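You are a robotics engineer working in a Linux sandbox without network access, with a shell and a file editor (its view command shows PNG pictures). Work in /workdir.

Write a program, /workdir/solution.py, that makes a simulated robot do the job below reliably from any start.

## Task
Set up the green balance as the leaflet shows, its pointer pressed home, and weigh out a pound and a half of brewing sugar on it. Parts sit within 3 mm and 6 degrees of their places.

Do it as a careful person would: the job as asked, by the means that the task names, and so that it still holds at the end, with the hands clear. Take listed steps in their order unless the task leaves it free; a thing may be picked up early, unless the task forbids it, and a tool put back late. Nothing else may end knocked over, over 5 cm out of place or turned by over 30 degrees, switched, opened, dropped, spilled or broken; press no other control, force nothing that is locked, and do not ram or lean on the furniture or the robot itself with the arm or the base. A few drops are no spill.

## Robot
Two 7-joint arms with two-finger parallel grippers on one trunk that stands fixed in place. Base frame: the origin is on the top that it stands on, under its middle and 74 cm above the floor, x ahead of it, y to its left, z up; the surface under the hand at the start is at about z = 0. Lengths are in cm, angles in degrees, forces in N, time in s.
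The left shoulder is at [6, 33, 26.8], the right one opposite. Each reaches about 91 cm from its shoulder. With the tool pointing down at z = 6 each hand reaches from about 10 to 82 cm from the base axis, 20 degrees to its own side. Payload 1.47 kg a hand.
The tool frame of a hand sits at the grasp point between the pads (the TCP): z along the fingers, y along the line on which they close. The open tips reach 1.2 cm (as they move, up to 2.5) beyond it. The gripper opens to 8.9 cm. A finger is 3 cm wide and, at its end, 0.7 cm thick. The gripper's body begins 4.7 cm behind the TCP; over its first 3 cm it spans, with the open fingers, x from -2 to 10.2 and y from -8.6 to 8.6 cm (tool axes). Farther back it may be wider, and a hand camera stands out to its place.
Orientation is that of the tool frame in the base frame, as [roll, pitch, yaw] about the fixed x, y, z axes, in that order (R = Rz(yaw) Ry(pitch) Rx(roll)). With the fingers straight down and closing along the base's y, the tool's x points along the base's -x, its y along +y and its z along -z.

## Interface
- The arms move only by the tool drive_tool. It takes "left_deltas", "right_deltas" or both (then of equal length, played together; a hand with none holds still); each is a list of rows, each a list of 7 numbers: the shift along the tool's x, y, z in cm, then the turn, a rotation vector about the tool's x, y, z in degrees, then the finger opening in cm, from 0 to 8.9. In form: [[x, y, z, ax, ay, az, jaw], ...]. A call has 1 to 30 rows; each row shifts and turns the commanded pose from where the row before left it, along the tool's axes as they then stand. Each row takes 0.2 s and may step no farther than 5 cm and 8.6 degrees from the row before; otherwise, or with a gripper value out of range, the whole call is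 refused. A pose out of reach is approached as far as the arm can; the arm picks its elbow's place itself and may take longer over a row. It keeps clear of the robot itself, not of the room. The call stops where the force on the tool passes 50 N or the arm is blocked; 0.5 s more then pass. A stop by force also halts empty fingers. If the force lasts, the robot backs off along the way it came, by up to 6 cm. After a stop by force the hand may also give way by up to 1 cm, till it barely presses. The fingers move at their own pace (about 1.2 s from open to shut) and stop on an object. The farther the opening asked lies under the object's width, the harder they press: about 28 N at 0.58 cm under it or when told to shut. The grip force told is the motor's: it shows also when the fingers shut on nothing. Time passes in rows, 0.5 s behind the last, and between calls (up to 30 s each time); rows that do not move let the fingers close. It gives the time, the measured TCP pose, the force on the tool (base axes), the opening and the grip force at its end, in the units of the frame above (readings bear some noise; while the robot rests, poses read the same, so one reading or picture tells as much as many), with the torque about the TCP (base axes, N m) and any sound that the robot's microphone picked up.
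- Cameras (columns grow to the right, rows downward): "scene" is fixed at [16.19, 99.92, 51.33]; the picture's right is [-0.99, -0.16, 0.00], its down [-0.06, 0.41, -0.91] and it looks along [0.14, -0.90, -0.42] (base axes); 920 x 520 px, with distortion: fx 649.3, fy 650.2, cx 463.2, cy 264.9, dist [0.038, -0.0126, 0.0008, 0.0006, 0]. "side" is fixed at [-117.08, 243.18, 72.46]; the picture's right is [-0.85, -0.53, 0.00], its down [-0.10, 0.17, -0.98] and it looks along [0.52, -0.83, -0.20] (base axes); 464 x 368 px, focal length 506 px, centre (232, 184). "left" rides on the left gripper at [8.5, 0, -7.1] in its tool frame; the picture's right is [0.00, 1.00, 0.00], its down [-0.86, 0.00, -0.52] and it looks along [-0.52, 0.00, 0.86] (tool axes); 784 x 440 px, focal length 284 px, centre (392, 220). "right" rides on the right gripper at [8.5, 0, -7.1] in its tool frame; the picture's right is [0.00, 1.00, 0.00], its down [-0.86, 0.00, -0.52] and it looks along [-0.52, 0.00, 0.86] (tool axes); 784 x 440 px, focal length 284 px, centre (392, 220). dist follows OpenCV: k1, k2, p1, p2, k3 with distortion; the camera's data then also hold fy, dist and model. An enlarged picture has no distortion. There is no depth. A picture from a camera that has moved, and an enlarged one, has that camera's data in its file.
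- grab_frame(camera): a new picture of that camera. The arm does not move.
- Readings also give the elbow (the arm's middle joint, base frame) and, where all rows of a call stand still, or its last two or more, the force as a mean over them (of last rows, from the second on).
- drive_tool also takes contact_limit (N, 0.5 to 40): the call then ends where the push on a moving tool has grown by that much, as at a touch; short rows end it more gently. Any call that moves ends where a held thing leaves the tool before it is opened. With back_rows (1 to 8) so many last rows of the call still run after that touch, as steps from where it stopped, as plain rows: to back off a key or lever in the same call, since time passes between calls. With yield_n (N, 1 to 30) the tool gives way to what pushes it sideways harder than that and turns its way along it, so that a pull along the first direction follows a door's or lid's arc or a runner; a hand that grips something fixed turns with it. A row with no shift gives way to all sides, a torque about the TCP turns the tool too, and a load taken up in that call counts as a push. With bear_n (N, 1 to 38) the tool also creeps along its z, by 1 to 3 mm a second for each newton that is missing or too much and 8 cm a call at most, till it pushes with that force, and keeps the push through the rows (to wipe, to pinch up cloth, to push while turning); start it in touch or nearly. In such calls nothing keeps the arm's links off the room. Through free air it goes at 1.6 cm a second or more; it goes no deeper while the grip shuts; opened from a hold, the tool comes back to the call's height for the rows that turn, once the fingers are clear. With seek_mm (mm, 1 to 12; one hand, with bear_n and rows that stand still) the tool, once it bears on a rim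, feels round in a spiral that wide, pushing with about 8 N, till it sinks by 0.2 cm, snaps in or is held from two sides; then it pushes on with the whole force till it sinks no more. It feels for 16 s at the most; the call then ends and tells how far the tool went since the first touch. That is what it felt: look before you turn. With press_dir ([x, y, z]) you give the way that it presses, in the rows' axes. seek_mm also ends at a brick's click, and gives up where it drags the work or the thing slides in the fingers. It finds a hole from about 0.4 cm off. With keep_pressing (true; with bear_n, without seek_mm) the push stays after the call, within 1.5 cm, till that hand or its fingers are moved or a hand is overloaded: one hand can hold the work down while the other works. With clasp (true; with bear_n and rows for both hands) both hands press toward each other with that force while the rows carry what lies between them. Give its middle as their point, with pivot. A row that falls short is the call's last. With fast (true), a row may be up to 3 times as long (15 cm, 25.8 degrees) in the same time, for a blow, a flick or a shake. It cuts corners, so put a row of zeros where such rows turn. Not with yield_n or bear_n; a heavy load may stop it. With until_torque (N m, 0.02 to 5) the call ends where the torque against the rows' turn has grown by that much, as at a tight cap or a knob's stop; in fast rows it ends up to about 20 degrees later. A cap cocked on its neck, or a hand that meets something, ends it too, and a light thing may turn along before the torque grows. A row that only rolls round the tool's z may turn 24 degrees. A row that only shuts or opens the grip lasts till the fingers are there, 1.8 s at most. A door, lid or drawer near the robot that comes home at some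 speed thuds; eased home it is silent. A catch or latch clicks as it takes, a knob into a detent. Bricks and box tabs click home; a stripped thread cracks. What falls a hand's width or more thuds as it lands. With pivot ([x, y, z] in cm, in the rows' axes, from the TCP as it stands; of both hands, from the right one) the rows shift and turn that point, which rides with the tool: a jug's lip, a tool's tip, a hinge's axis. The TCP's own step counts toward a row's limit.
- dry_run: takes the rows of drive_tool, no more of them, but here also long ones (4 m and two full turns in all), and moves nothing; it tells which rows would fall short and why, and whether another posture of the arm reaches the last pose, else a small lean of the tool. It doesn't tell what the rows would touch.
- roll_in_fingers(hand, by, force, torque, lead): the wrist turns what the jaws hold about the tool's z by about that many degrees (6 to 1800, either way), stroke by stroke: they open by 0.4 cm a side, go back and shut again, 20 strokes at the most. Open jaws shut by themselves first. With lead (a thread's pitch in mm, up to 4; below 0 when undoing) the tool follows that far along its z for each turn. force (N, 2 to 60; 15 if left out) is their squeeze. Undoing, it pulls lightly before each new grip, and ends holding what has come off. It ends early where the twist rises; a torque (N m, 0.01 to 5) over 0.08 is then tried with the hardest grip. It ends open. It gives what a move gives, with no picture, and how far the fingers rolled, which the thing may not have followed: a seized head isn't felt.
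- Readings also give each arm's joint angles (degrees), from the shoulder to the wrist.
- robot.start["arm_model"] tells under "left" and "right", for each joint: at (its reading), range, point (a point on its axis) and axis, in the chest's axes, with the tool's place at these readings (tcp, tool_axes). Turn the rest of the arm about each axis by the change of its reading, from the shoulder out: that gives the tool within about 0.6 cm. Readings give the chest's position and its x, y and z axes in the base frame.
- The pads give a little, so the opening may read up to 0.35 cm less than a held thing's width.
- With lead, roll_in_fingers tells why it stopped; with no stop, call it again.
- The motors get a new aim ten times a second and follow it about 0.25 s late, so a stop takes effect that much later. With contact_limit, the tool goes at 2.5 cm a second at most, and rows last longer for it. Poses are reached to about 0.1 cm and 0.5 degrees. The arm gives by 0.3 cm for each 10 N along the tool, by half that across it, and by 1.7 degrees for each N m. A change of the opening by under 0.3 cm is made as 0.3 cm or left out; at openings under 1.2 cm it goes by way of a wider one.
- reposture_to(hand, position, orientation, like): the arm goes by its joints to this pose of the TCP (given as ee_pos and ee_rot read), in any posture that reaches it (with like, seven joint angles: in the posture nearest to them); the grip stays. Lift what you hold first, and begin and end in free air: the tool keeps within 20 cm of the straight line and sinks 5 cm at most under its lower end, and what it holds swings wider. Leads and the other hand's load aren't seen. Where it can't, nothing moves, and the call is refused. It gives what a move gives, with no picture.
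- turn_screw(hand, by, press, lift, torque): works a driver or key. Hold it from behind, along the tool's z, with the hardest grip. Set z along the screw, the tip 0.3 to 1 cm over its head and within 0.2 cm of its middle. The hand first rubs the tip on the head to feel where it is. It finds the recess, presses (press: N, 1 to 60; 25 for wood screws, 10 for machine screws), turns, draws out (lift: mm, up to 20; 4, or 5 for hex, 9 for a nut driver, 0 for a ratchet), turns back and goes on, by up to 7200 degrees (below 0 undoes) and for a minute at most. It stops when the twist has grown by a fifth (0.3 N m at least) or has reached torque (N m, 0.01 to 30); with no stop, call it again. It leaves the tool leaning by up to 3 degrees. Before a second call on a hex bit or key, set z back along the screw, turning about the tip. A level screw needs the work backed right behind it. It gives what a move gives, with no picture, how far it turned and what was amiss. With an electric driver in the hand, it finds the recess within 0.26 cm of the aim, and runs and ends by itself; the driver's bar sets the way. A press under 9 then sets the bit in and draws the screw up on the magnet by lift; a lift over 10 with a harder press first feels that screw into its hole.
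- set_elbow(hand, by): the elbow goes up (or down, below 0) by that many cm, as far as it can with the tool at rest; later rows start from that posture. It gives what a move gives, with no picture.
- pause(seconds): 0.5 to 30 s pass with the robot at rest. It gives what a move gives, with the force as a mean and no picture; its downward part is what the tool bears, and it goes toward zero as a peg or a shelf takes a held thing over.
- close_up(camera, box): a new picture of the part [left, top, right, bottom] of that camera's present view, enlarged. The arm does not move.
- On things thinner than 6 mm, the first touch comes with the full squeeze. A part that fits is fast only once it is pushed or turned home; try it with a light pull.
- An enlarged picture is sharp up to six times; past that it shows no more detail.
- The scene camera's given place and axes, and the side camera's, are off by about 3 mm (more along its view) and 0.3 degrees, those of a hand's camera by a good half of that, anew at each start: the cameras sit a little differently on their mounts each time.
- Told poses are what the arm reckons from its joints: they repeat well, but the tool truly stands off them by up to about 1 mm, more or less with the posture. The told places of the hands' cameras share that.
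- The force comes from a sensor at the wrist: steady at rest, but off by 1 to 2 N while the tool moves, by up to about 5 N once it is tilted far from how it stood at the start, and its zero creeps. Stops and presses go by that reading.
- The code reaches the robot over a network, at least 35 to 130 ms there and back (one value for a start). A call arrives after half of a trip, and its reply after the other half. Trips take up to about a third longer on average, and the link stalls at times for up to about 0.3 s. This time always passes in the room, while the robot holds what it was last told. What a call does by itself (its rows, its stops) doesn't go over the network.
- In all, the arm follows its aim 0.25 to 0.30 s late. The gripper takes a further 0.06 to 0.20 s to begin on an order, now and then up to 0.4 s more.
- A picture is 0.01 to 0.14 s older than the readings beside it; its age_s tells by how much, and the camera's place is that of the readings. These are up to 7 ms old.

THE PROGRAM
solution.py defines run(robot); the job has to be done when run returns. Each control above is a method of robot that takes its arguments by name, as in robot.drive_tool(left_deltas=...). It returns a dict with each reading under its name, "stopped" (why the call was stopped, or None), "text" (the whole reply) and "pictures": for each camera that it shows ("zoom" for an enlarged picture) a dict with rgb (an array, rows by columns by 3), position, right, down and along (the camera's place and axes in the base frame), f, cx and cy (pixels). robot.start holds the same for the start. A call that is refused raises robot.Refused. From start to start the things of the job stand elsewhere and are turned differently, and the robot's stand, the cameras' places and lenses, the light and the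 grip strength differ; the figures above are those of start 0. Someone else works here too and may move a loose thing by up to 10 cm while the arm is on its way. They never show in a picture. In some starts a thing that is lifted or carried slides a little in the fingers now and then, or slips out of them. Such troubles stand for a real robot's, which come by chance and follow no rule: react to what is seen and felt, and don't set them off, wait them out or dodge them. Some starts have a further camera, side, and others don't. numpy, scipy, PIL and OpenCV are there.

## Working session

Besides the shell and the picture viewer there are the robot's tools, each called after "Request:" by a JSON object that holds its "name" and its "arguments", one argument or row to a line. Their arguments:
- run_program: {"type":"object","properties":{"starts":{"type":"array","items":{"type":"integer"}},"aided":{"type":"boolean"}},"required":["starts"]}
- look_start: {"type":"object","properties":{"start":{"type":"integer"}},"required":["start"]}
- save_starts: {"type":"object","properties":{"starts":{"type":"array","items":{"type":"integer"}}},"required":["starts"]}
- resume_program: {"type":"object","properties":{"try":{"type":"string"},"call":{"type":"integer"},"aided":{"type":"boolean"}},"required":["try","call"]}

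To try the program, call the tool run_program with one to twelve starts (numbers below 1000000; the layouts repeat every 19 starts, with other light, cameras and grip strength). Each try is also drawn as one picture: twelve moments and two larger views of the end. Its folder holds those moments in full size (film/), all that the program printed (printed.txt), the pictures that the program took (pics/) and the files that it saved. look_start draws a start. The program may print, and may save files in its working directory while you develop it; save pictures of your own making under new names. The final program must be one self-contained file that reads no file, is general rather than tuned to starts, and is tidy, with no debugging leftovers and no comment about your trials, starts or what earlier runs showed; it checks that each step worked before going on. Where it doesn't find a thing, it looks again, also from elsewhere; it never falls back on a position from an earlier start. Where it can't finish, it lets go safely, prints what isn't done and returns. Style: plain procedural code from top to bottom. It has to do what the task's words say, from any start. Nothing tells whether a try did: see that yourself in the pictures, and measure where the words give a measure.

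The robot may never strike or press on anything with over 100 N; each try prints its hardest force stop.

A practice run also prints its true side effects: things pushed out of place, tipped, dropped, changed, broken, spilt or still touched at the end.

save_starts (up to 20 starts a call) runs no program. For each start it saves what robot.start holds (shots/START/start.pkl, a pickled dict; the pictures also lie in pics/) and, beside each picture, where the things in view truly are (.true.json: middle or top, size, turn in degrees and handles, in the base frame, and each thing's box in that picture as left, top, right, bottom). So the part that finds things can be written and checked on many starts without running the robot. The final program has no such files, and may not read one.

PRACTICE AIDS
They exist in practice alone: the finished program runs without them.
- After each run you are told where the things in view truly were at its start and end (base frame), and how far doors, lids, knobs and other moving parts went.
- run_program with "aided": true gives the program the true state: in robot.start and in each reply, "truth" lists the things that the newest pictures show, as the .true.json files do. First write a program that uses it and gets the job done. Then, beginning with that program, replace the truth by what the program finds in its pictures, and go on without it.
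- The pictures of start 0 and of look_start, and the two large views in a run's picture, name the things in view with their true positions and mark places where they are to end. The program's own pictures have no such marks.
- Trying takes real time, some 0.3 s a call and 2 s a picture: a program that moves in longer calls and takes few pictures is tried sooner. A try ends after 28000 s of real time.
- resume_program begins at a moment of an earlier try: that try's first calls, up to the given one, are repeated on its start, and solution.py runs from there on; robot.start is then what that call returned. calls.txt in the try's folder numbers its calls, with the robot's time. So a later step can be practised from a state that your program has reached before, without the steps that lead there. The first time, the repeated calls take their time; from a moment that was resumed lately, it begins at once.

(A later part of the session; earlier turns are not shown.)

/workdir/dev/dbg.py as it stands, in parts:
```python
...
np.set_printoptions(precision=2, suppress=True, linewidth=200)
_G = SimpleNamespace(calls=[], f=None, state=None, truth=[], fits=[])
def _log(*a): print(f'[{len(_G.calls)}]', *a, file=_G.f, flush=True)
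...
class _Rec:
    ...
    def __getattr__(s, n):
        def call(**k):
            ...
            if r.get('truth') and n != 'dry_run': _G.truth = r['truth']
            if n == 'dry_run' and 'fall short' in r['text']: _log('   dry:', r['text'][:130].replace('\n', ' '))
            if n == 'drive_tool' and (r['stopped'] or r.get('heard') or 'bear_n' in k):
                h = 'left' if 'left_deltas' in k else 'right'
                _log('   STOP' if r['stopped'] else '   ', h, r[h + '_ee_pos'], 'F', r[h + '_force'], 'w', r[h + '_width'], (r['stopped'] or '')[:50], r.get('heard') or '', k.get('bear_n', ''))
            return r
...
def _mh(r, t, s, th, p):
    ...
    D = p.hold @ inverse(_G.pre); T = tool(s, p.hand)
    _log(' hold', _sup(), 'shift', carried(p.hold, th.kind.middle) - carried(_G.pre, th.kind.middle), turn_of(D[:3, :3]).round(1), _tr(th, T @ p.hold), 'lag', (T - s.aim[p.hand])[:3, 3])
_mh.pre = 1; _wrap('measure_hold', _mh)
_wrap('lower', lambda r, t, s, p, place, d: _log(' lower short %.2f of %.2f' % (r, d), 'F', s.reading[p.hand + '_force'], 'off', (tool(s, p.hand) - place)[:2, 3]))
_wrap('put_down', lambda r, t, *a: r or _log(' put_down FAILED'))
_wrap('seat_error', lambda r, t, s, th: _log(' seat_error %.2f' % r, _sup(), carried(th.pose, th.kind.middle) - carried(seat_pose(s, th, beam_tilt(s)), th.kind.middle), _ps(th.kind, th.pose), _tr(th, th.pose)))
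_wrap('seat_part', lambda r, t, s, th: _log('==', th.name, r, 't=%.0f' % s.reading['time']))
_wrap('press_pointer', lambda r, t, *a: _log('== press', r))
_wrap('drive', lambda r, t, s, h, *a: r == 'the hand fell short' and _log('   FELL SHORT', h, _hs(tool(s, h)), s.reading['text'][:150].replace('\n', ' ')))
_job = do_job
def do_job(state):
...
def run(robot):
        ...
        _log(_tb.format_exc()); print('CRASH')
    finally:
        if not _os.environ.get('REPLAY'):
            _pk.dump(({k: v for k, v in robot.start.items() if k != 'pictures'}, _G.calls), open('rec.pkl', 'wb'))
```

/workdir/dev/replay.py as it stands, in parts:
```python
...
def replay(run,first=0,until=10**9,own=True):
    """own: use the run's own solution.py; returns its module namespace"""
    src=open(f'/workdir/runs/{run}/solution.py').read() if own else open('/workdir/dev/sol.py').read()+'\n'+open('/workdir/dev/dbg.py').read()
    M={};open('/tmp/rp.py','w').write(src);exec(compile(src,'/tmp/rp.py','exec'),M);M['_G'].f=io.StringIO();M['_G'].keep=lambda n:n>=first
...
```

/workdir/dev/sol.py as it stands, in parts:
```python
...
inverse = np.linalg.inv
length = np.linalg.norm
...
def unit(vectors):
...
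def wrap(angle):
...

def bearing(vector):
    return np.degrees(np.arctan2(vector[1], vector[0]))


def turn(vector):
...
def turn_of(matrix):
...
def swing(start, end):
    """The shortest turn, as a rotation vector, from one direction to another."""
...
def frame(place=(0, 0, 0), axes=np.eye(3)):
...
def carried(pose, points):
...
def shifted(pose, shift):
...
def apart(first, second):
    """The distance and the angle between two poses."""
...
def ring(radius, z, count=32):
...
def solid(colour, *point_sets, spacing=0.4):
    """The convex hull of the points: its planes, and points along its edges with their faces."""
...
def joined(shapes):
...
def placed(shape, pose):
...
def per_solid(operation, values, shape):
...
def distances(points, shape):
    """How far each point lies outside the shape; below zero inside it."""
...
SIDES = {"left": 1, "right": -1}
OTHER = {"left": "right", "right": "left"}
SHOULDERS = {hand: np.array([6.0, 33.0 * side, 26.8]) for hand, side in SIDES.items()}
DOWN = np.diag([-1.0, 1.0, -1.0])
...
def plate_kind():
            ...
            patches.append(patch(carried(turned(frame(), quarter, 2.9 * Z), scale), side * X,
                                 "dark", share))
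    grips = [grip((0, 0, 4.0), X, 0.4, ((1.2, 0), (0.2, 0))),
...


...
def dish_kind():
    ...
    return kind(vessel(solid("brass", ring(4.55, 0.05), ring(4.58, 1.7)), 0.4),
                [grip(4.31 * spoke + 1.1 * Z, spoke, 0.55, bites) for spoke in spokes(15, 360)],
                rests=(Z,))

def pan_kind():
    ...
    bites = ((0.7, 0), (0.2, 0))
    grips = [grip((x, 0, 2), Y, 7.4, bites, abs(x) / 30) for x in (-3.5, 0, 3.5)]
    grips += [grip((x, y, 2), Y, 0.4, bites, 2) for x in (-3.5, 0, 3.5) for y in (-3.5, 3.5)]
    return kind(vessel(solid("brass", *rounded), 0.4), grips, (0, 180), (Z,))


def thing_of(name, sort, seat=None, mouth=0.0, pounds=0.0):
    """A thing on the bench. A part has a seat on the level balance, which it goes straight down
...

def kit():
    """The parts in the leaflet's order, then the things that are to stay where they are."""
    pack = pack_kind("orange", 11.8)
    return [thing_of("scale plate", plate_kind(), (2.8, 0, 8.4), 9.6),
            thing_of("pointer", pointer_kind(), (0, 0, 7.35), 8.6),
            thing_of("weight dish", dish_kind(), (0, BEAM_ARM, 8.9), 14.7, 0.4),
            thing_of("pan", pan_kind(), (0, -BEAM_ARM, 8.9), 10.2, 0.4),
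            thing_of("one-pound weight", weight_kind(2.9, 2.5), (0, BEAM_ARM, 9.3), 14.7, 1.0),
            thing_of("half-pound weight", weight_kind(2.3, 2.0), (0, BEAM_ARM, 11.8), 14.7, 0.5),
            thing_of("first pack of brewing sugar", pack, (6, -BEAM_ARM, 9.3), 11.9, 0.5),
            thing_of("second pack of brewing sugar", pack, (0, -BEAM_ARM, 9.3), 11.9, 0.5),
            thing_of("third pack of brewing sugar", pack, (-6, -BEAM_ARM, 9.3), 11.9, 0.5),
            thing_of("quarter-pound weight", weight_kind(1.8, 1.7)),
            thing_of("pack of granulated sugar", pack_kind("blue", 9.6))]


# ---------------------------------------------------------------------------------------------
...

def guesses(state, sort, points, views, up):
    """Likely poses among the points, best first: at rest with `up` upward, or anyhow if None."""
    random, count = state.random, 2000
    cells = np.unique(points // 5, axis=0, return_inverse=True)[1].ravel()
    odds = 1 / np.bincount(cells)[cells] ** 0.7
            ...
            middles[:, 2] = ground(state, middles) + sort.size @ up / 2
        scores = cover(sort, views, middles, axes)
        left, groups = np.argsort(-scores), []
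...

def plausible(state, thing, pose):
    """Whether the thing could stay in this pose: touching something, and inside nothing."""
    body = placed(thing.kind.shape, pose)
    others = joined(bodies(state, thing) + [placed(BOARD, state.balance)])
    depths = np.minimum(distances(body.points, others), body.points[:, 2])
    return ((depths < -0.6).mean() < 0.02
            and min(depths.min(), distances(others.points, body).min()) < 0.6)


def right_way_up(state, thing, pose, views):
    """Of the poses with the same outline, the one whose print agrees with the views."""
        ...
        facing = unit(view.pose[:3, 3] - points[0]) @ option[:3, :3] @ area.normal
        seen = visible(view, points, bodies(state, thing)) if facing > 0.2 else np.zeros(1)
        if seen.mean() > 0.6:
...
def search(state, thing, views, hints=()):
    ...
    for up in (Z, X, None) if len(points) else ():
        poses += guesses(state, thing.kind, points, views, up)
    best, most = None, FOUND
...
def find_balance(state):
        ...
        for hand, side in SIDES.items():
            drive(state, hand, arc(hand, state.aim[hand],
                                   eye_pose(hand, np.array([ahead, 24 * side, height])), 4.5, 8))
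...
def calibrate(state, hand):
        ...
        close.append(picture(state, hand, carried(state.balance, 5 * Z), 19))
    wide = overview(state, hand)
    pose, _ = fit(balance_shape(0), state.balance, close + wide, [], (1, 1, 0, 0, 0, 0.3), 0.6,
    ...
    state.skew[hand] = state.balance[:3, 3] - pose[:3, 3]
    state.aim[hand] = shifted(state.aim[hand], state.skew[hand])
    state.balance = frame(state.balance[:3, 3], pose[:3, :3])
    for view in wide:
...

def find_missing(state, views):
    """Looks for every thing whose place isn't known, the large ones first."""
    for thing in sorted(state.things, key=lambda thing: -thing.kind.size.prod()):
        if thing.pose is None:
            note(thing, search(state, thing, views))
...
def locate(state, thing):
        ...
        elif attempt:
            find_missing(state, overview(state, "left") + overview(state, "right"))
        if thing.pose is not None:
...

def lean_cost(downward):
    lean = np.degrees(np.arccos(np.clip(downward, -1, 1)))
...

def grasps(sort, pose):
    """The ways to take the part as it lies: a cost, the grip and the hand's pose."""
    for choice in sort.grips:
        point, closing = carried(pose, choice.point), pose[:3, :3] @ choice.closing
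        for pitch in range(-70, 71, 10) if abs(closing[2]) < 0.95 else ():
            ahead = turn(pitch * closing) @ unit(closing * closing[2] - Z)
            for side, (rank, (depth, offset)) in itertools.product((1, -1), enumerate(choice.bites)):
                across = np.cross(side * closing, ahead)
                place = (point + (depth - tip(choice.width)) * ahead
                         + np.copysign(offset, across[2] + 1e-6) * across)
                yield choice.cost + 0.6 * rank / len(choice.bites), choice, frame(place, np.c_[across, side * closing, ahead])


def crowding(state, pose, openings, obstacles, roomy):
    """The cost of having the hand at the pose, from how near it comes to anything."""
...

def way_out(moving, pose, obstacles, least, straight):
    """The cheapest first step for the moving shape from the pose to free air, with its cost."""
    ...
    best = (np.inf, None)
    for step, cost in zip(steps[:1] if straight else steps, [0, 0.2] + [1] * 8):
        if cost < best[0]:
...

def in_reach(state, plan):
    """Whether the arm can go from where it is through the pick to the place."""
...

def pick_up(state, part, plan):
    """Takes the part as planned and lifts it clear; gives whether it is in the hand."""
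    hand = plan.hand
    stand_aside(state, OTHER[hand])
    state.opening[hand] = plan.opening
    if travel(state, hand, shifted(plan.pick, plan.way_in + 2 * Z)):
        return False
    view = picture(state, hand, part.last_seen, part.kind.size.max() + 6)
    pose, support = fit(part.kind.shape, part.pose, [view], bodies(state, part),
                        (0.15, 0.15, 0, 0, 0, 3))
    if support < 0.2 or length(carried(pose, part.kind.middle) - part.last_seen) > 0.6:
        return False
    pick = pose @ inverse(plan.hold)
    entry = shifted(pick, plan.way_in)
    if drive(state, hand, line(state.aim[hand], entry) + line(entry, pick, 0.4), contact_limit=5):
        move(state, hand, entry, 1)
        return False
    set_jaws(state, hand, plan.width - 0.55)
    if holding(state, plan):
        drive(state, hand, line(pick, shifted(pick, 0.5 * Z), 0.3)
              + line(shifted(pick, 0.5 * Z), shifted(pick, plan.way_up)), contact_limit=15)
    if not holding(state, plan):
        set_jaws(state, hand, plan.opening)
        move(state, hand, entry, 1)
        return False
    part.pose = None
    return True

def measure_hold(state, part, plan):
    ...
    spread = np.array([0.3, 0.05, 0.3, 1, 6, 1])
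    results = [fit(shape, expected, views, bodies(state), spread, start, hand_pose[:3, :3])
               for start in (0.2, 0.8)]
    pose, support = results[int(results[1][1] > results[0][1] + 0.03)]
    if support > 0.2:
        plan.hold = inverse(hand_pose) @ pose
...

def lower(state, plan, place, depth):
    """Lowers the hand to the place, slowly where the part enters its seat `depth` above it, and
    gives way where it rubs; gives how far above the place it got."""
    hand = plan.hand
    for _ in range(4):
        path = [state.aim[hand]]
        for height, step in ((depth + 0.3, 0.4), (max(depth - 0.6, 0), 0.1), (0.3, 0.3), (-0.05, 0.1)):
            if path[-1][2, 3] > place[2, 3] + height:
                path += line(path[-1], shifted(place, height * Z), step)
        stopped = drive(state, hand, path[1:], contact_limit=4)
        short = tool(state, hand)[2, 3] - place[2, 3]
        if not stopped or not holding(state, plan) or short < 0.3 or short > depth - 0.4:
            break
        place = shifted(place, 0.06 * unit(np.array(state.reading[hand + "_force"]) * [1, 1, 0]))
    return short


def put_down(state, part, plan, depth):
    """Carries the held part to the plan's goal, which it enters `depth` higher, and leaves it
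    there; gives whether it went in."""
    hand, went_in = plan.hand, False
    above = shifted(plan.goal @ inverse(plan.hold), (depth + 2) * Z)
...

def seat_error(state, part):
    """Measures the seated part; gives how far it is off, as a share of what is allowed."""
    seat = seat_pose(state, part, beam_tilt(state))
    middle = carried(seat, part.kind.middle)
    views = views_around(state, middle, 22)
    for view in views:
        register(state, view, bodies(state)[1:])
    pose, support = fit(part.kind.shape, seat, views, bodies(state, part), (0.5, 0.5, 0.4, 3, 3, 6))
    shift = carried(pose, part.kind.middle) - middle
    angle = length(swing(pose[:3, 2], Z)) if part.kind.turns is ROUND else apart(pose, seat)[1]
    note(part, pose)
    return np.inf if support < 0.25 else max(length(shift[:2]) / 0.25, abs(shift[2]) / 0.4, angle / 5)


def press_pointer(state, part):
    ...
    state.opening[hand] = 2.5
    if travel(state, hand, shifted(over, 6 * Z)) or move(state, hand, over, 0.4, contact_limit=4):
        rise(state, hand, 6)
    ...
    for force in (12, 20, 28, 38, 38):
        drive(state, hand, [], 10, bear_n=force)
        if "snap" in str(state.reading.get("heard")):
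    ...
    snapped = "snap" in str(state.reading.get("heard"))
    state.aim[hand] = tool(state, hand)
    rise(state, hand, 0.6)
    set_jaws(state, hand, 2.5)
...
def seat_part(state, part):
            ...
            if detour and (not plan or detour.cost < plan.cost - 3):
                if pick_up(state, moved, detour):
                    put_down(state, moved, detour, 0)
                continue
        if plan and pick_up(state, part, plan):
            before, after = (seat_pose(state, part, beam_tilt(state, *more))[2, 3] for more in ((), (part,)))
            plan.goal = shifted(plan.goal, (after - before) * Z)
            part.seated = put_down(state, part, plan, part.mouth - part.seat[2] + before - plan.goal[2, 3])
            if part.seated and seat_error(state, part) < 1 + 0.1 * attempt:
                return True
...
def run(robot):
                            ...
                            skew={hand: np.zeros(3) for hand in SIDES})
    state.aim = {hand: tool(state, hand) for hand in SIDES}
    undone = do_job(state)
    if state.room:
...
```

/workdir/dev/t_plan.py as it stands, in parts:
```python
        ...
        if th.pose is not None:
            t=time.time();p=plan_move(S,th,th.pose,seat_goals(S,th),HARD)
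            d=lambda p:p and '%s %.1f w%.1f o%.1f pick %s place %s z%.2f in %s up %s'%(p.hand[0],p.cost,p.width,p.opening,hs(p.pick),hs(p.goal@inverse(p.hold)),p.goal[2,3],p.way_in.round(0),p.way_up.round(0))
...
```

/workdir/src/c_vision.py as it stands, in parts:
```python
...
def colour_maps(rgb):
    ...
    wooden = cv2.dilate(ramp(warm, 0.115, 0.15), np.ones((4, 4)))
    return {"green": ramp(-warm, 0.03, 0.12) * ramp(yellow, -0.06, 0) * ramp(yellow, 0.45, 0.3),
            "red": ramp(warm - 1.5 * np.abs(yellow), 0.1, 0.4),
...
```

```bash
cd /workdir/dev; cat > t_rp.py <<'E'
from replay import *
t=time.time()
M=replay('009_start25',33,61)
print(M['_G'].f.getvalue()[-900:],time.time()-t)
G=M['_G'];st=G.state
fs=[f for f in G.fits if f[2] is not None]
vs=[f[2][2] for f in fs if len(f[2][2])==3]
pickle.dump((vs[0],vs[-1],st.balance,fs[0][0],fs[-1][0]),open('/tmp/plate.pkl','wb'))
ims=[crop(v,np.array([45.8,2.75,3.8]),5,330).rgb for v in vs[0]]+[crop(v,np.array([33.5,-4.7,11.3]),5,330).rgb for v in vs[-1]]
mont([gam(np.clip(i,0,255)) for i in ims],3,'m1.png')
E
python t_rp.py
```

```text
CRASH
n look_closely
    views = views_around(state, thing.last_seen, thing.kind.size.max() + 8, spin)
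  File "/tmp/rp.py", line 917, in views_around
    return [view_from(state, hand, spot, point if span else None, span) for spot in spots]
            ~~~~~~~~~^^^^^^^^^^^^^^^^^^^^^^^^^^^^^^^^^^^^^^^^^^^^^^^^^^
  File "/tmp/rp.py", line 811, in view_from
    return picture(state, hand, target, span)
  File "/tmp/rp.py", line 799, in picture
    taken = state.robot.close_up(camera=hand, box=part)["pictures"]["zoom"]
            ~~~~~~~~~~~~~~~~~~~~^^^^^^^^^^^^^^^^^^^^^^^
  File "/tmp/rp.py", line 1393, in call
    try: r = getattr(s.r, n)(**k)
             ~~~~~~~~~~~~~~~^^^^^
  File "/workdir/dev/replay.py", line 10, in call
    if s.i>=min(len(s.calls),s.until): raise Done('end of recording')
                                       ^^^^^^^^^^^^^^^^^^^^^^^^^^^^^^
replay.Done: end of recording

 45.87921094894409
```

View /workdir/pics/m1.png

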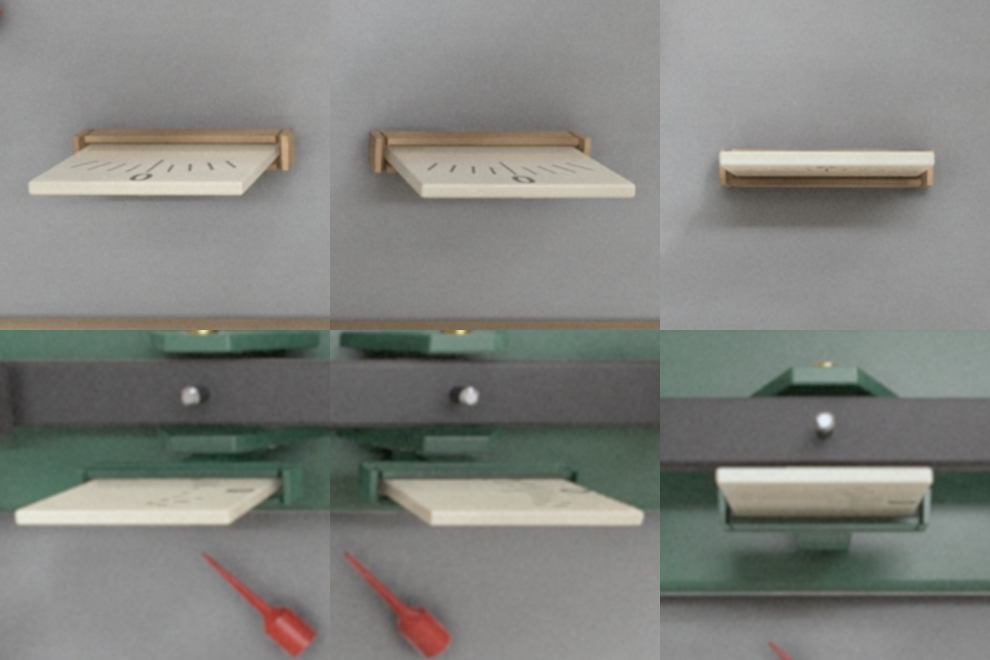

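```bash
cd /workdir; cp -r src /tmp/src_v1; cat > dev/ed.py <<'E'
def sub(f,a,b,n=1):
    p=f if f.startswith('/') else f'/workdir/src/{f}.py';s=open(p).read();assert s.count(a)>=1 and (n is None or s.count(a)==n),(f,a,s.count(a));open(p,'w').write(s.replace(a,b))
def fn(f,name,new):
    import re
    p=f'/workdir/src/{f}.py';s=open(p).read();m=re.search(r'^def '+name+r'\(.*?(?=^\n\n|\Z)',s,re.S|re.M);assert m,name
    open(p,'w').write(s[:m.start()]+(new.strip('\n')+'\n'+s[m.end():] if new else s[m.end()+2:]))
E
cd dev; python - <<'E'
from ed import *
fn('a_geom','bearing','''
def bearing(vector):
    return np.degrees(np.arctan2(vector[..., 1], vector[..., 0]))
''')
# ---- things
sub('b_things','''                                 "dark", share))''','''                                 "print", share))''')
sub('b_things','''for spoke in spokes(15, 360)],
                rests=(Z,))''','''for spoke in spokes(15, 360)],
                rests=(Z,), flips=[180 * Y])''')
sub('b_things','abs(x) / 30)','abs(x) / 3)')
sub('b_things','grips, (0, 180), (Z,))','grips, (0, 180), (Z,), [180 * Y])')
fn('b_things','thing_of','''
def thing_of(name, sort, seat=None, mouth=0.0, slack=0.0, pounds=0.0, play=0.25):
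    """A thing on the bench. A part has a seat on the level balance, which it goes straight down
    into from the height `mouth`; it may be let go `slack` short of it, and end `play` beside it."""
    return SimpleNamespace(name=name, kind=sort, seat=seat, mouth=mouth, slack=slack, pounds=pounds,
                           play=play, pose=None, last_seen=None, seated=False)
''')
fn('b_things','kit','''
def kit():
    """The parts in the leaflet's order, then the things that are to stay where they are."""
    pack = pack_kind("orange", 11.8)
    return [
        thing_of("scale plate", plate_kind(), (2.8, 0, 8.4), 9.6, 0.6),
        thing_of("pointer", pointer_kind(), (0, 0, 7.35), 8.6, 0.18),
        thing_of("weight dish", dish_kind(), (0, BEAM_ARM, 8.9), 14.7, 3.0, 0.4),
        thing_of("pan", pan_kind(), (0, -BEAM_ARM, 8.9), 10.2, 0.35, 0.4),
        thing_of("one-pound weight", weight_kind(2.9, 2.5), (0, BEAM_ARM, 9.3), 14.7, 1.5, 1.0),
        thing_of("half-pound weight", weight_kind(2.3, 2.0), (0, BEAM_ARM, 11.8), 14.7, 1.2, 0.5),
        *(thing_of(f"{count} pack of brewing sugar", pack, (x, -BEAM_ARM, 9.3), 11.9, 1.0, 0.5, 0.8)
          for count, x in (("first", 6), ("second", 0), ("third", -6))),
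        thing_of("quarter-pound weight", weight_kind(1.8, 1.7)),
        thing_of("pack of granulated sugar", pack_kind("blue", 9.6))]
''')
# ---- vision
sub('c_vision','''    return {"green": ramp(-warm''','''    paper = cv2.morphologyEx(light, cv2.MORPH_CLOSE, np.ones((11, 11)))
    return {"print": ramp(light / (paper + 0.01), 0.9, 0.75),
            "green": ramp(-warm''')
# ---- search
sub('d_search','def guesses(state, sort, points, views, up):','def guesses(state, thing, points, views, up):')
sub('d_search','''    random, count = state.random, 2000
''','''    sort, known, random, count = thing.kind, joined(bodies(state, thing)), state.random, 2000
''')
sub('d_search','scores = cover(sort, views, middles, axes)','scores = cover(sort, views, middles, axes) - (distances(middles, known) < 0)')
sub('d_search','guesses(state, thing.kind, points','guesses(state, thing, points')
fn('d_search','plausible','''
def plausible(state, thing, pose):
    """Whether the thing could stay in this pose: touching something, and inside nothing."""
    body = placed(thing.kind.shape, pose)
    others = joined(bodies(state, thing) + [placed(BOARD, state.balance)])
    points = np.vstack([body.points, (body.points + carried(pose, thing.kind.middle)) / 2])
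    depths = np.minimum(distances(points, others), points[:, 2])
    return ((depths < -0.6).mean() < 0.02
            and min(depths.min(), distances(others.points, body).min()) < 0.6)
''')
sub('d_search','if facing > 0.2 else','if facing > 0.55 else')
E
cd ..; cat > src/e_motion.py <<'E'
# ---------------------------------------------------------------------------------------------
# Moving the hands
# ---------------------------------------------------------------------------------------------

TRAVEL_FLOOR = 14.5
ROBOT = joined([solid("", ring(8, 0, 12) + foot, ring(8, 60, 12) + foot, spacing=2)
                for foot in ([0, 0, 0], [6, 33, 0], [6, -33, 0])])


def tool(state, hand):
    """The measured pose of the hand."""
    axes = Rotation.from_euler("xyz", state.reading[hand + "_ee_rot"], degrees=True).as_matrix()
    return frame(state.reading[hand + "_ee_pos"] + state.skew[hand], axes)


def hand_body(state, hand):
    opening = np.clip(round(state.reading[hand + "_width"], 1), 0, OPEN)
    return placed(hand_shape(opening), tool(state, hand))


def wrist(hand, poses):
    """Where the wrist lies from the shoulder, for one pose of the hand or many."""
    return poses[..., :3, 3] - 25 * poses[..., :3, 2] - SHOULDERS[hand]


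def twist_of(hand, poses):
    """How far the wrist is turned from the middle of its range."""
    yaw = np.arctan2(-poses[..., 1, 0] - poses[..., 0, 1], poses[..., 1, 1] - poses[..., 0, 0])
    azimuth = bearing(poses[..., :3, 3] - SHOULDERS[hand])
    return wrap(np.degrees(yaw) - azimuth - 175 * SIDES[hand])


def line(start, end, step=3.0, sweep=7.0):
    distance, angle = apart(start, end)
    count = int(np.ceil(max(distance / step, angle / sweep) - 1e-6))
    vector = turn_of(start[:3, :3].T @ end[:3, :3])
    return [frame(start[:3, 3] + share * (end - start)[:3, 3], start[:3, :3] @ turn(share * vector))
            for share in np.linspace(0, 1, count + 1)[1:]]


def arc(hand, start, end, step=3.0, sweep=7.0):
    """Poses from start to end on a way round the shoulder."""
    ends = []
    for pose in (start, end):
        out = pose[:3, 3] - SHOULDERS[hand]
        yaw = twist_of(hand, pose) + bearing(out) + 175 * SIDES[hand]
        ends.append(np.r_[length(out[:2]), bearing(out), out[2], yaw, swing(Z, -pose[:3, 2])])
    change = ends[1] - ends[0]
    distance = length([change[0], np.radians(change[1]) * max(ends[0][0], ends[1][0]), change[2]])
    count = int(np.ceil(max(distance / step, (abs(change[3]) + length(change[4:])) / sweep) - 1e-6))
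    return [frame(SHOULDERS[hand] + turn(azimuth * Z) @ [reach, 0, height],
                  turn(lean) @ turn(yaw * Z) @ DOWN)
            for reach, azimuth, height, yaw, *lean in np.linspace(*ends, count + 1)[1:]]


def gap(body, obstacles):
    """The least distance between the body and the obstacles, as far as it is under 1.5 cm."""
    least = 1.5
    low, high = body.points.min(axis=0) - least, body.points.max(axis=0) + least
    middle, half = (low + high) / 2, (high - low) / 2
    for other in obstacles:
        beyond = other.planes @ [*middle, 1] - np.abs(other.planes[:, :3]) @ half
        if least > -0.3 and per_solid(np.maximum, beyond, other).min() < 0:
            near = other.points[(np.abs(other.points - middle) < half).all(axis=1)]
            least = min(least, distances(body.points, other).min(),
                        distances(near, body).min(initial=least))
    return least


def surroundings(state, hand, *but):
    idle = placed(hand_shape(OPEN), lookout(state, OTHER[hand]))
    return bodies(state, *but) + [state.room, ROBOT, idle]


def rows_through(poses, opening):
    steps = [inverse(before) @ after for before, after in zip(poses, poses[1:])]
    return [np.r_[step[:3, 3], turn_of(step[:3, :3]), opening].tolist() for step in steps]


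def play(state, hand, poses, **options):
    rows = rows_through(poses, state.opening[hand])
    state.reading = state.robot.drive_tool(**{hand + "_deltas": rows}, **options)


def keep_elbow_up(state, hand):
    sideways = unit(np.cross(Z, wrist(hand, tool(state, hand))))
    if abs(sideways @ (state.reading[hand + "_elbow"] - SHOULDERS[hand])) > 9:
        state.reading = state.robot.set_elbow(hand=hand, by=30)


def drive(state, hand, path, **guard):
    """Moves the hand through the poses; gives why it didn't get to the last one, or None."""
    size = 26 if guard else 12
    for first in range(0, len(path), size):
        now, ahead = tool(state, hand), path[first:first + size]
        play(state, hand, [now, *line(now, ahead[0], 4.9, 8.5), *ahead[1:], ahead[-1], ahead[-1]],
             **guard)
        distance, angle = apart(ahead[-1], tool(state, hand))
        if state.reading["stopped"] or distance > 0.8 or angle > 3:
            return state.reading["stopped"] or "the hand fell short"
        if not guard:
            keep_elbow_up(state, hand)
    return None


def move(state, hand, pose, step=0.5, touch=6):
    """Moves the hand straight to the pose, but no farther than to a touch."""
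    return drive(state, hand, line(tool(state, hand), pose, step, 4), contact_limit=touch)


def rise(state, hand, height):
    return move(state, hand, shifted(tool(state, hand), height * Z), touch=15)


def set_jaws(state, hand, opening):
    state.opening[hand] = float(np.clip(opening, 0, OPEN))
    play(state, hand, [frame()] * 4)


def travel(state, hand, end, load=None):
    """Takes the hand, or the hand with its load, up, over everything and gently down to the end."""
    moving, step, sweep = (load, 3.0, 7) if load else (hand_shape(OPEN), 4.5, 8)
    start, obstacles = tool(state, hand), surroundings(state, hand)
    lowest = max(pose[2, 3] + max(0, TRAVEL_FLOOR - carried(pose, moving.points)[:, 2].min())
                 for pose in (start, end))
    for height in np.arange(lowest, max(lowest, 40) + 1, 2.5):
        first, last = (shifted(pose, (height - pose[2, 3]) * Z) for pose in (start, end))
        if all(gap(placed(moving, pose), obstacles) > 1 for pose in arc(hand, first, last, 3, 15)):
            break
    return (drive(state, hand, line(start, first, 2) + arc(hand, first, last, step, sweep))
            or (move(state, hand, end) if height > end[2, 3] + 0.3 else None))


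def eye_pose(hand, eye, roll=0.0):
    """The hand's pose that has its camera at the eye, looking down and a little ahead."""
    yaw = SIDES[hand] * max(0, SIDES[hand] * bearing(eye - SHOULDERS[hand]) + 25)
    axes = turn(roll * X) @ turn(yaw * Z) @ turn(20 * Y) @ DOWN
    return frame(eye - axes @ CAMERA[:3, 3], axes)


def lookout(state, hand):
    """Where the idle hand waits, with the balance in its camera's view."""
    return eye_pose(hand, carried(state.balance, [2, 34 * SIDES[hand], 37]), -20 * SIDES[hand])


def stand_aside(state, hand):
    if apart(tool(state, hand), lookout(state, hand))[0] > 1:
        state.opening[hand] = OPEN
        travel(state, hand, lookout(state, hand))


E
cd dev; python - <<'E'
from ed import *
sub('f_look','arc(hand, state.aim[hand],','arc(hand, tool(state, hand),')
sub('f_look','''    state.aim[hand] = shifted(state.aim[hand], state.skew[hand])
''','')
fn('f_look','overview','''
def overview(state, hand, again=False):
    spots = ((-3, 2), (15, 20), (2, 32)) if again else ((12, 5), (-2, 18), (11, 35))
    return [view_from(state, hand, (x, y * SIDES[hand], 46)) for x, y in spots]
''')
fn('f_look','views_around','''
def views_around(state, point, span, spin=0):
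    """Three views of the point from above and around it, enlarged to the span."""
    hand = nearer_hand(state, point)
    side = SIDES[hand]
    x, y, _ = carried(inverse(state.balance), point)
    middle = np.array([np.clip(x - 2, 0, 9), side * np.clip(side * y, 0, 33), 40])
    return [view_from(state, hand, middle + turn((spin + angle) * Z) @ X * [11, 13 * side, 0],
                      point, span) for angle in (120, 240, 0)]
''')
sub('f_look','''            find_missing(state, overview(state, "left") + overview(state, "right"))''','''            find_missing(state, [view for hand in SIDES
                                 for view in overview(state, hand, attempt < 3)])''')
# ---- plan
fn('g_plan','lean_cost','')
fn('g_plan','strain','''
def strain(hand, poses):
    """How awkward each pose is for the arm."""
    lean = np.degrees(np.arccos(np.clip(-poses[..., 2, 2], -1, 1)))
    out = wrist(hand, poses)
    return ((lean / 45) ** 2 + HARD * (lean > 75) + 0.5 * ramp(poses[..., 2, 0], 0, -0.5)
            + 4 * ramp(length(out[..., :2], axis=-1), 22, 12)
            + 4 * ramp(length(out, axis=-1), 56, 68)
            + 3 * ramp(np.abs(twist_of(hand, poses)), 145, 178))
''')
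fn('g_plan','grasps','''
def grasps(sort, pose):
    """The ways to take the part as it lies: a cost, the grip's width and the hand's pose."""
    for choice, pitch in itertools.product(sort.grips, range(0, 360, 10)):
        point, closing = carried(pose, choice.point), pose[:3, :3] @ choice.closing
        ahead = turn(pitch * closing) @ -pose[:3, 2]
        for side in (1, -1) if ahead[2] < -0.3 else ():
            across = np.cross(side * closing, ahead)
            axes = np.c_[across, side * closing, ahead]
            for rank, (depth, offset) in enumerate(choice.bites):
                place = (point + (depth - tip(choice.width)) * ahead
                         + np.copysign(offset, across[2] + 1e-6) * across)
                yield choice.cost + 0.6 * rank / len(choice.bites), choice.width, frame(place, axes)
''')
fn('g_plan','in_reach','''
def in_reach(state, hand, pick, place):
    """Whether the arm can go from where it is through the pick to the place."""
    stand_aside(state, OTHER[hand])
    poses = [tool(state, hand)]
    for pose in (pick, place):
        above = shifted(pose, max(8, 20 - pose[2, 3]) * Z)
        poses += [*arc(hand, poses[-1], above, 15, 45), pose, above]
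    reply = state.robot.dry_run(**{hand + "_deltas": rows_through(poses, OPEN)})
    return "fall short" not in reply["text"]
''')
sub('g_plan','''    reply = state.robot.dry_run(**{hand + "_deltas": rows_through(poses, OPEN)})
    return "fall short" not in reply["text"]''','''    try:
        reply = state.robot.dry_run(**{hand + "_deltas": rows_through(poses, OPEN)})
    except state.robot.Refused:
        return False
    return "fall short" not in reply["text"]''')
fn('g_plan','plan_move','''
def pick_cost(state, plan, body, obstacles):
    """The cost of having the jaws round the part, and how far to open them for it."""
    best = (np.inf, OPEN)
    for opening, cost in ((min(OPEN, plan.width + 2.2), 0), (plan.width + 1, 0.5)):
        if cost < best[0]:
            cost += crowding(state, plan.pick, (plan.width, opening), obstacles, 0.7)
            if cost < min(HARD, best[0]) and gap(placed(hand_shape(opening), plan.pick), [body]) > 0.12:
                best = (cost, opening)
    return best


def place_cost(state, plan, place, obstacles):
    """The cost of letting go at the place and rising from it."""
    cost = crowding(state, place, (plan.width, plan.width + RELEASE), obstacles, 0.3)
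    for height in (2, 5) if cost < HARD else ():
        cost = max(cost, crowding(state, shifted(place, height * Z), (plan.width + RELEASE,),
                                  obstacles, 0.3))
    return cost


def plan_move(state, part, pose, goals, limit, ignored=()):
    """The cheapest way to take the part from the pose to one of the goals (each a cost and a
    pose), or None if all cost more than the limit. There is a cost for each hand, grasp and goal;
    the dear checks are made one by one on whichever is still the cheapest."""
    body, middle = placed(part.kind.shape, pose), carried(pose, part.kind.middle)
    on_balance = body.points[:, 2].min() > 7 and pose[2, 2] > 0.95
    obstacles = {hand: surroundings(state, hand, part, *ignored) for hand in SIDES}
    grip_costs, widths, picks = map(np.array, zip(*grasps(part.kind, pose)))
    goal_costs, ends = map(np.array, zip(*goals))
    places = ends @ (inverse(pose) @ picks)[:, None]
    marks = (places * np.sqrt(np.arange(2, 18)).reshape(4, 4)).sum(axis=(2, 3)) + widths[:, None]
    costs = np.array([
        (grip_costs + strain(hand, picks))[:, None] + goal_costs + strain(hand, places)
        + np.abs(twist_of(hand, places) - twist_of(hand, picks)[:, None]) / 500
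        + 1.5 * (hand != nearer_hand(state, middle))
        + max(0, -side * carried(inverse(state.balance), middle)[1]) / 10
        for hand, side in SIDES.items()])
    openings, ways, judged, misses = {}, {}, np.zeros(costs.shape, bool), 0
    while costs.min() < limit and misses < 20:
        side, grasp, goal = np.unravel_index(costs.argmin(), costs.shape)
        hand, place = list(SIDES)[side], places[grasp, goal]
        plan = SimpleNamespace(hand=hand, width=widths[grasp], pick=picks[grasp], goal=ends[goal],
                               hold=inverse(picks[grasp]) @ pose, cost=costs[side, grasp, goal],
                               opening=openings.get((hand, grasp)))
        if plan.opening is None:
            cost, openings[hand, grasp] = pick_cost(state, plan, body, obstacles[hand])
            costs[side, grasp] += cost
        elif not judged[side, grasp, goal]:
            same = np.abs(marks - marks[grasp, goal]) < 1e-7
            costs[side, same] += place_cost(state, plan, place, obstacles[hand])
            judged[side, same] = True
        elif (hand, grasp) not in ways:
            cost_in, way_in = way_out(hand_shape(plan.opening), plan.pick, obstacles[hand] + [body], 0.05)
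            cost_up, way_up = ((0, 4 * Z) if on_balance
                               else way_out(loaded_hand(part, plan), plan.pick, obstacles[hand], -0.2))
            costs[side, grasp] += cost_in + cost_up
            ways[hand, grasp] = way_in, way_up
        elif in_reach(state, hand, plan.pick, place):
            plan.way_in, plan.way_up = ways[hand, grasp]
            return plan
        else:
            misses += 1
            costs[side, (np.abs(picks - plan.pick)[:, None, :3, :3].max(axis=(2, 3)) < 0.15)
                  & (np.abs(places - place)[..., :3, :3].max(axis=(2, 3)) < 0.3)] = np.inf
    return None
''')
sub('g_plan','def way_out(moving, pose, obstacles, least, straight):','def way_out(moving, pose, obstacles, least):')
sub('g_plan','zip(steps[:1] if straight else steps,','zip(steps,')
# ---- steps
fn('h_steps','pick_up','''
def pick_up(state, part, plan):
    """Takes the part as planned and lifts it clear; gives whether it is in the hand."""
    hand = plan.hand
    stand_aside(state, OTHER[hand])
    state.opening[hand] = plan.opening
    if travel(state, hand, shifted(plan.pick, plan.way_in + 2 * Z)):
        return False
    view = picture(state, hand, part.last_seen, part.kind.size.max() + 6)
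    pose, support = fit(part.kind.shape, part.pose, [view], bodies(state, part),
                        (0.15, 0.15, 0, 0, 0, 3))
    if support < 0.2 or length(carried(pose, part.kind.middle) - part.last_seen) > 0.6:
        return False
    pick = pose @ inverse(plan.hold)
    entry = shifted(pick, plan.way_in)
    if not (move(state, hand, entry) or move(state, hand, pick, 0.4, 5)):
        set_jaws(state, hand, plan.width - 0.55)
        for shift in (0.5 * Z, plan.way_up):
            if not holding(state, plan) or move(state, hand, shifted(pick, shift), 0.4, 15):
                break
        else:
            part.pose = None
            return True
        set_jaws(state, hand, plan.opening)
    move(state, hand, entry, touch=15)
    return False
''')
fn('h_steps','lower','''
def lower(state, plan, place, depth):
    """Lowers the hand to the place, slowly where the part enters its seat `depth` above it, and
    gives way where it rubs; gives how far above the place it got."""
    hand = plan.hand
    for height, step in ((depth + 0.7, 0.4), (depth + 0.3, 0.2)):
        if move(state, hand, shifted(place, height * Z), step, 4):
            return height
    for _ in range(4):
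        path = [tool(state, hand)]
        for height, step in ((max(depth - 0.6, 0), 0.1), (0.3, 0.3), (-0.05, 0.1)):
            if path[-1][2, 3] > place[2, 3] + height:
                top = shifted(place, (path[-1][2, 3] - place[2, 3]) * Z)
                path += line(top, shifted(place, height * Z), step)
        stopped = drive(state, hand, path[1:], contact_limit=4)
        short = tool(state, hand)[2, 3] - place[2, 3]
        if not stopped or not holding(state, plan) or short < 0.3 or short > depth - 0.4:
            break
        place = shifted(place, 0.06 * unit(np.array(state.reading[hand + "_force"]) * [1, 1, 0]))
    return short
''')
fn('h_steps','put_down','''
def put_down(state, part, plan, depth=0.6, slack=0.5):
    """Carries the held part to the plan's goal, which it enters `depth` higher, and leaves it
    there if it gets within `slack` of it; gives whether it did."""
    hand = plan.hand
    travel(state, hand, shifted(plan.goal @ inverse(plan.hold), (depth + 2) * Z),
           loaded_hand(part, plan))
    for offset in [0 * X, 0 * X] + [0.15 * spoke for spoke in spokes(90, 360)]:
        part.last_seen = carried(tool(state, hand) @ plan.hold, part.kind.middle) * [1, 1, 0] + 3 * Z
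        if not holding(state, plan):
            break
        measure_hold(state, part, plan)
        place = shifted(nearest_goal(part, plan, tool(state, hand)), offset) @ inverse(plan.hold)
        if not move(state, hand, shifted(place, (depth + 1.5) * Z)):
            if lower(state, plan, place, depth) < slack and holding(state, plan):
                note(part, tool(state, hand) @ plan.hold)
                let_go(state, plan)
                return True
        rise(state, hand, max(0.5, place[2, 3] + depth + 2 - tool(state, hand)[2, 3]))
    return False


def put_back(state, part, plan, pose):
    """Frees the hand after a failed move: a part that it still holds goes back to the pose."""
    plan.goal = pose
    if not (holding(state, plan) and put_down(state, part, plan, slack=np.inf)):
        let_go(state, plan)


def shift_part(state, part, plan, *entry):
    """Carries out a planned move; gives whether the part got to the goal."""
    origin = part.pose
    if not pick_up(state, part, plan):
        return False
    if put_down(state, part, plan, *entry):
        return True
    put_back(state, part, plan, origin)
    return False
''')
fn('h_steps','seat_error','''
def seat_error(state, part):
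    """Measures the seated part; gives how far it is off, as a share of what is allowed."""
    seat = seat_pose(state, part, beam_tilt(state))
    middle = carried(seat, part.kind.middle)
    views = views_around(state, middle, 22)
    for view in views:
        register(state, view, bodies(state)[1:])
    pose, support = best_fit(part.kind.shape, seat, views, bodies(state, part), (0.3, 0.3, 0.2, 3, 3, 6))
    shift = carried(pose, part.kind.middle) - middle
    angle = length(swing(pose[:3, 2], Z)) if part.kind.turns is ROUND else apart(pose, seat)[1]
    note(part, pose)
    return np.inf if support < 0.25 else max(length(shift[:2]), abs(shift[2]) / 2, angle / 20) / part.play
''')
sub('h_steps','''    results = [fit(shape, expected, views, bodies(state), spread, start, hand_pose[:3, :3])
               for start in (0.2, 0.8)]
    pose, support = results[int(results[1][1] > results[0][1] + 0.03)]
''','''    pose, support = best_fit(shape, expected, views, bodies(state), spread, hand_pose[:3, :3])
''')
open('/workdir/src/c_vision.py','a').write('''def best_fit(shape, pose, views, blockers, spread, axes=np.eye(3)):
    """The fit next to the expected pose, unless one farther off is clearly better."""
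    near, far = (fit(shape, pose, views, blockers, spread, start, axes) for start in (0.2, 0.8))
    return far if far[1] > near[1] + 0.03 else near


''')
sub('h_steps','move(state, hand, over, 0.4, contact_limit=4)','move(state, hand, over, 0.4, 4)')
sub('h_steps','drive(state, hand, [], 10, bear_n=force)','play(state, hand, [frame()] * 11, bear_n=force)')
sub('h_steps','''    state.aim[hand] = tool(state, hand)
''','')
sub('h_steps','''    state.aim = {hand: tool(state, hand) for hand in SIDES}
''','')
sub('h_steps','''                if pick_up(state, moved, detour):
                    put_down(state, moved, detour, 0)
                continue
        if plan and pick_up(state, part, plan):
''','''                shift_part(state, moved, detour)
                continue
        if plan:
''')
sub('h_steps','''            part.seated = put_down(state, part, plan, part.mouth - part.seat[2] + before - plan.goal[2, 3])
''','''            depth = part.mouth - part.seat[2] + before - plan.goal[2, 3]
            part.seated = shift_part(state, part, plan, depth, part.slack)
''')
sub('h_steps','''    find_missing(state, views)
''','''    find_missing(state, views)
    if any(thing.pose is None for thing in state.things):
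        find_missing(state, views + overview(state, "left", True) + overview(state, "right", True))
''')
D='/workdir/dev/dbg.py'
sub(D,""", 'lag', (T - s.aim[p.hand])[:3, 3])""",")")
sub(D,"""            if n == 'dry_run' and""","""            if 'left_elbow' in r:
                for h in SIDES: _G.arm[h].append(r[h + '_elbow'] + r[h + '_joint angles'])
            if n == 'dry_run' and""")
sub(D,"truth=[], fits=[])","truth=[], fits=[], arm={h: [] for h in SIDES}, t0=_time.time())")
sub(D,"""    finally:
""","""    finally:
        for h in SIDES: _log('arm', h, np.min(_G.arm[h], 0).round().astype(int), np.max(_G.arm[h], 0).round().astype(int))
        _log('real %.0f cpu %.0f elbows %d' % (_time.time() - _G.t0, _time.process_time(), sum(c[0] == 'set_elbow' for c in _G.calls)))
""")
sub(D,"s.reading['text'][:150].replace('\\n', ' ')","s.reading['text'][-150:].replace('\\n', ' ')")
sub(D,"(r['stopped'] or '')[:50]","(r['stopped'] or '').replace('stopped in ', '').replace('the force on the tool ', '').replace(' hand): ', ' ')[:48]")
E
cat t_plan.py
```

```text
from u import *
import pickle
def truth(st):
    T={}
    for f in glob.glob(f'/workdir/shots/{st}/pics/*.true.json'):
        for t in json.load(open(f))['things']: T[t['name'],tuple(np.round(t['centre']))]=t
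    return list(T.values())
KEY={'pan':'brass pan','weight dish':'dish'}
def mkstate(st):
    T=truth(st);B=np.array([t for t in T if t['name']=='balance beam'][0]['centre'])*[1,1,0]
    S=SimpleNamespace(things=kit(),balance=frame(B),robot=SimpleNamespace(dry_run=lambda **k:{'text':''},Refused=KeyError))
    S.room=placed(joined([LEAFLET,box('',[41,60],[-90,90],[-5,90],30),box('',[-90,90],[-80,-62],[-5,90],30)]),S.balance);S.aim={h:lookout(S,h) for h in SIDES}
    for th in S.things:
        key='brewing' if 'brewing' in th.name else 'granul' if 'granul' in th.name else KEY.get(th.name,th.name)
        c=[t for t in T if key in t['name']]
        if c:
            t=c[0];T.remove(t);k=th.kind
            if t['tilt']>60:
                R=turn(Z*t['yaw'])@turn(Y*90);P=frame(t['centre']-R@k.middle,R)
            else: P=truepose(t,k)
            Q=at_rest(S,k,P);note(th,P if Q is None else Q)
    return S
hs=lambda P:'lean %.0f@%.0f cam %.0f'%(length(swing(Z,-P[:3,2])),bearing(-P[:3,2]),bearing(P[:3,0]))
if __name__=='__main__':
  for st in map(int,sys.argv[1:]):
    S=mkstate(st);print('==',st)
    for th in S.things:
        if not th.seat: continue
        take_handiest(S,th)
        if th.pose is not None:
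            t=time.time();p=plan_move(S,th,th.pose,seat_goals(S,th),HARD)
            d=lambda p:p and '%s %.1f w%.1f o%.1f pick %s place %s z%.2f in %s up %s'%(p.hand[0],p.cost,p.width,p.opening,hs(p.pick),hs(p.goal@inverse(p.hold)),p.goal[2,3],p.way_in.round(0),p.way_up.round(0))
            if not p or p.cost>1.5 or time.time()-t>5: print(th.name[:10],'%.0fs'%(time.time()-t),d(p))
            if not p or p.cost>EASY:
                t=time.time();q=plan_relay(S,th);print('   relay %.0fs'%(time.time()-t),d(q),q and q.goal[:3,3])
                if not q and not p: o,q=plan_clearing(S,th);print('   clear',o.name,d(q))
        th.seated=True
        for o in S.things:
            if o.seated: note(o,seat_pose(S,o,beam_tilt(S)))
```

```bash
cd /workdir/dev; python - <<'E'
from ed import *
sub('/workdir/dev/t_plan.py',"S.aim={h:lookout(S,h) for h in SIDES}","sol.tool=lambda s,h:lookout(s,h)")
E
(timeout 560 python t_plan.py 11 6 4 8 > /tmp/p1.txt 2>&1 &) ; sleep 2; timeout 500 python t_plan.py 2 3 9 10 13; cat /tmp/p1.txt
```

```text
== 2
pointer 1s None
   relay 3s l 0.8 w1.4 o2.4 pick lean 0@7 cam 63 place lean 0@-90 cam -0 z0.73 in [0. 0. 4.] up [0. 0. 4.] [54.3  42.    0.73]
== 3
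pointer 3s None
   relay 3s l 3.3 w1.4 o3.6 pick lean 10@145 cam -35 place lean 10@-0 cam -180 z0.73 in [0. 0. 4.] up [0. 0. 4.] [54.3  32.    0.73]
pan 0s r 1.5 w7.4 o8.9 pick lean 0@-180 cam 180 place lean 0@-180 cam 180 z9.60 in [0. 0. 4.] up [0. 0. 4.]
== 9
pointer 1s None
   relay 3s r 3.0 w1.4 o2.4 pick lean 10@21 cam -159 place lean 10@-0 cam -180 z0.73 in [0. 0. 4.] up [0. 0. 4.] [ 56.3  -24.     0.73]
== 10
pointer 6s l 11.0 w1.4 o3.6 pick lean 40@46 cam -134 place lean 50@-105 cam -105 z8.25 in [0. 0. 4.] up [0. 0. 4.]
   relay 10s r 4.3 w1.4 o3.6 pick lean 30@46 cam 46 place lean 30@135 cam 135 z0.73 in [2. 2. 4.] up [0. 0. 4.] [ 53.48 -33.98   0.73]
pan 0s r 2.1 w0.4 o2.6 pick lean 10@-1 cam 179 place lean 10@-0 cam 180 z9.60 in [0. 0. 4.] up [0. 0. 4.]
== 13
pointer 1s None
   relay 14s None None
   clear pointer None
== 11
pointer 3s l 5.9 w1.4 o3.6 pick lean 50@95 cam -85 place lean 40@-120 cam -120 z8.25 in [-0.  4.  3.] up [0. 0. 4.]
== 6
pointer 0s None
   relay 19s r 3.6 w1.4 o3.6 pick lean 10@-136 cam 44 place lean 10@-90 cam 90 z0.73 in [0. 0. 4.] up [0. 0. 4.] [ 58.5  -36.2    0.73]
== 4
pointer 3s r 12.5 w1.4 o2.4 pick lean 20@-47 cam 133 place lean 70@150 cam 150 z8.25 in [0. 0. 4.] up [0. 0. 4.]
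   relay 3s l 3.4 w1.4 o3.6 pick lean 10@133 cam 133 place lean 10@-0 cam 0 z0.73 in [0. 0. 4.] up [0. 0. 4.] [59.3  37.    0.73]
== 8
pointer 3s l 7.4 w1.4 o3.6 pick lean 20@-167 cam 13 place lean 70@-150 cam -150 z8.25 in [0. 0. 4.] up [0. 0. 4.]
   relay 2s l 0.3 w1.4 o3.6 pick lean 10@-167 cam 13 place lean 10@-180 cam -0 z0.73 in [0. 0. 4.] up [0. 0. 4.] [61.3  33.    0.73]
```

```bash
cd /workdir/dev; cat > t_ptr.py <<'E'
from t_plan import *
ims=[]
for st in range(19):
    S=mkstate(st);im=np.full((330,400,3),255,np.uint8)
    def px(P):
        L=carried(inverse(S.balance),P);return np.c_[200-L[:,1]*4.2,230-L[:,0]*4.2].astype(np.int32)
    for b in [placed(BOARD,S.balance)]: cv2.polylines(im,[cv2.convexHull(px(b.points))],True,(150,150,150))
    for p in px(bodies(S)[0].points): im[p[1],p[0]]=(0,120,0)
    for th in S.things:
        if th.pose is not None: cv2.polylines(im,[cv2.convexHull(px(carried(th.pose,th.kind.shape.points)))],True,{'red':(255,0,0),'orange':(255,130,0),'blue':(0,0,255),'brass':(160,140,0)}.get(th.kind.colour,(0,0,0)),2 if th.name=='pointer' else 1)
    for s in SHOULDERS.values(): cv2.circle(im,tuple(px(s[None])[0].tolist()),27,(0,0,0))
    p=S.things[1].pose
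    print(st,S.balance[:2,3],None if p is None else (carried(inverse(S.balance)@p,.85*Z),round(bearing(p[:3,2]))),[t.name[:8] for t in S.things if t.pose is None])
    ims.append(im[100:])
mont(ims,4,'m1.png',names=range(19))
E
python t_ptr.py
```

```text
0 [30.5  5. ] (array([ 12.  , -11.83,   1.63]), -121) []
1 [30.5  5. ] (array([  9.7 , -17.47,   1.63]), 59) []
2 [25.5 10. ] (array([ 8.09, 12.34,  1.63]), -117) []
3 [25.5  0. ] (array([17.7 ,  4.42,  1.63]), -35) []
4 [30.5  5. ] (array([18.47,  5.53,  1.63]), -47) []
5 [30.5  0. ] (array([16.47, -7.01,  1.63]), 68) []
6 [30.5 -5. ] (array([10.5 ,  0.85,  1.63]), -136) []
7 [30.5  5. ] (array([10.36, 13.57,  1.63]), -163) ['quarter-']
8 [30.5 -5. ] (array([13.7 , 15.64,  1.63]), -167) ['quarter-']
9 [25.5 10. ] (array([13.62, -3.  ,  1.63]), -159) ['quarter-']
10 [25.5  0. ] (array([13.65, -6.2 ,  1.63]), 46) []
11 [30.5  5. ] (array([9.27, 7.96, 1.63]), 95) []
12 [30.5 15. ] (array([20.17, 11.97,  1.63]), 110) []
13 [30.5 10. ] (array([21.2 , -6.08,  1.63]), -145) []
14 [30.5  0. ] (array([19.77, 11.86,  1.63]), 164) []
15 [30.5 10. ] (array([17.41,  1.82,  1.63]), -56) []
16 [30.5  0. ] (array([ 10.37, -17.13,   1.63]), -8) []
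17 [30.5 10. ] (array([10.63,  7.73,  1.63]), -82) []
18 [30.5  5. ] (array([11.63, -5.33,  1.63]), -160) []
```

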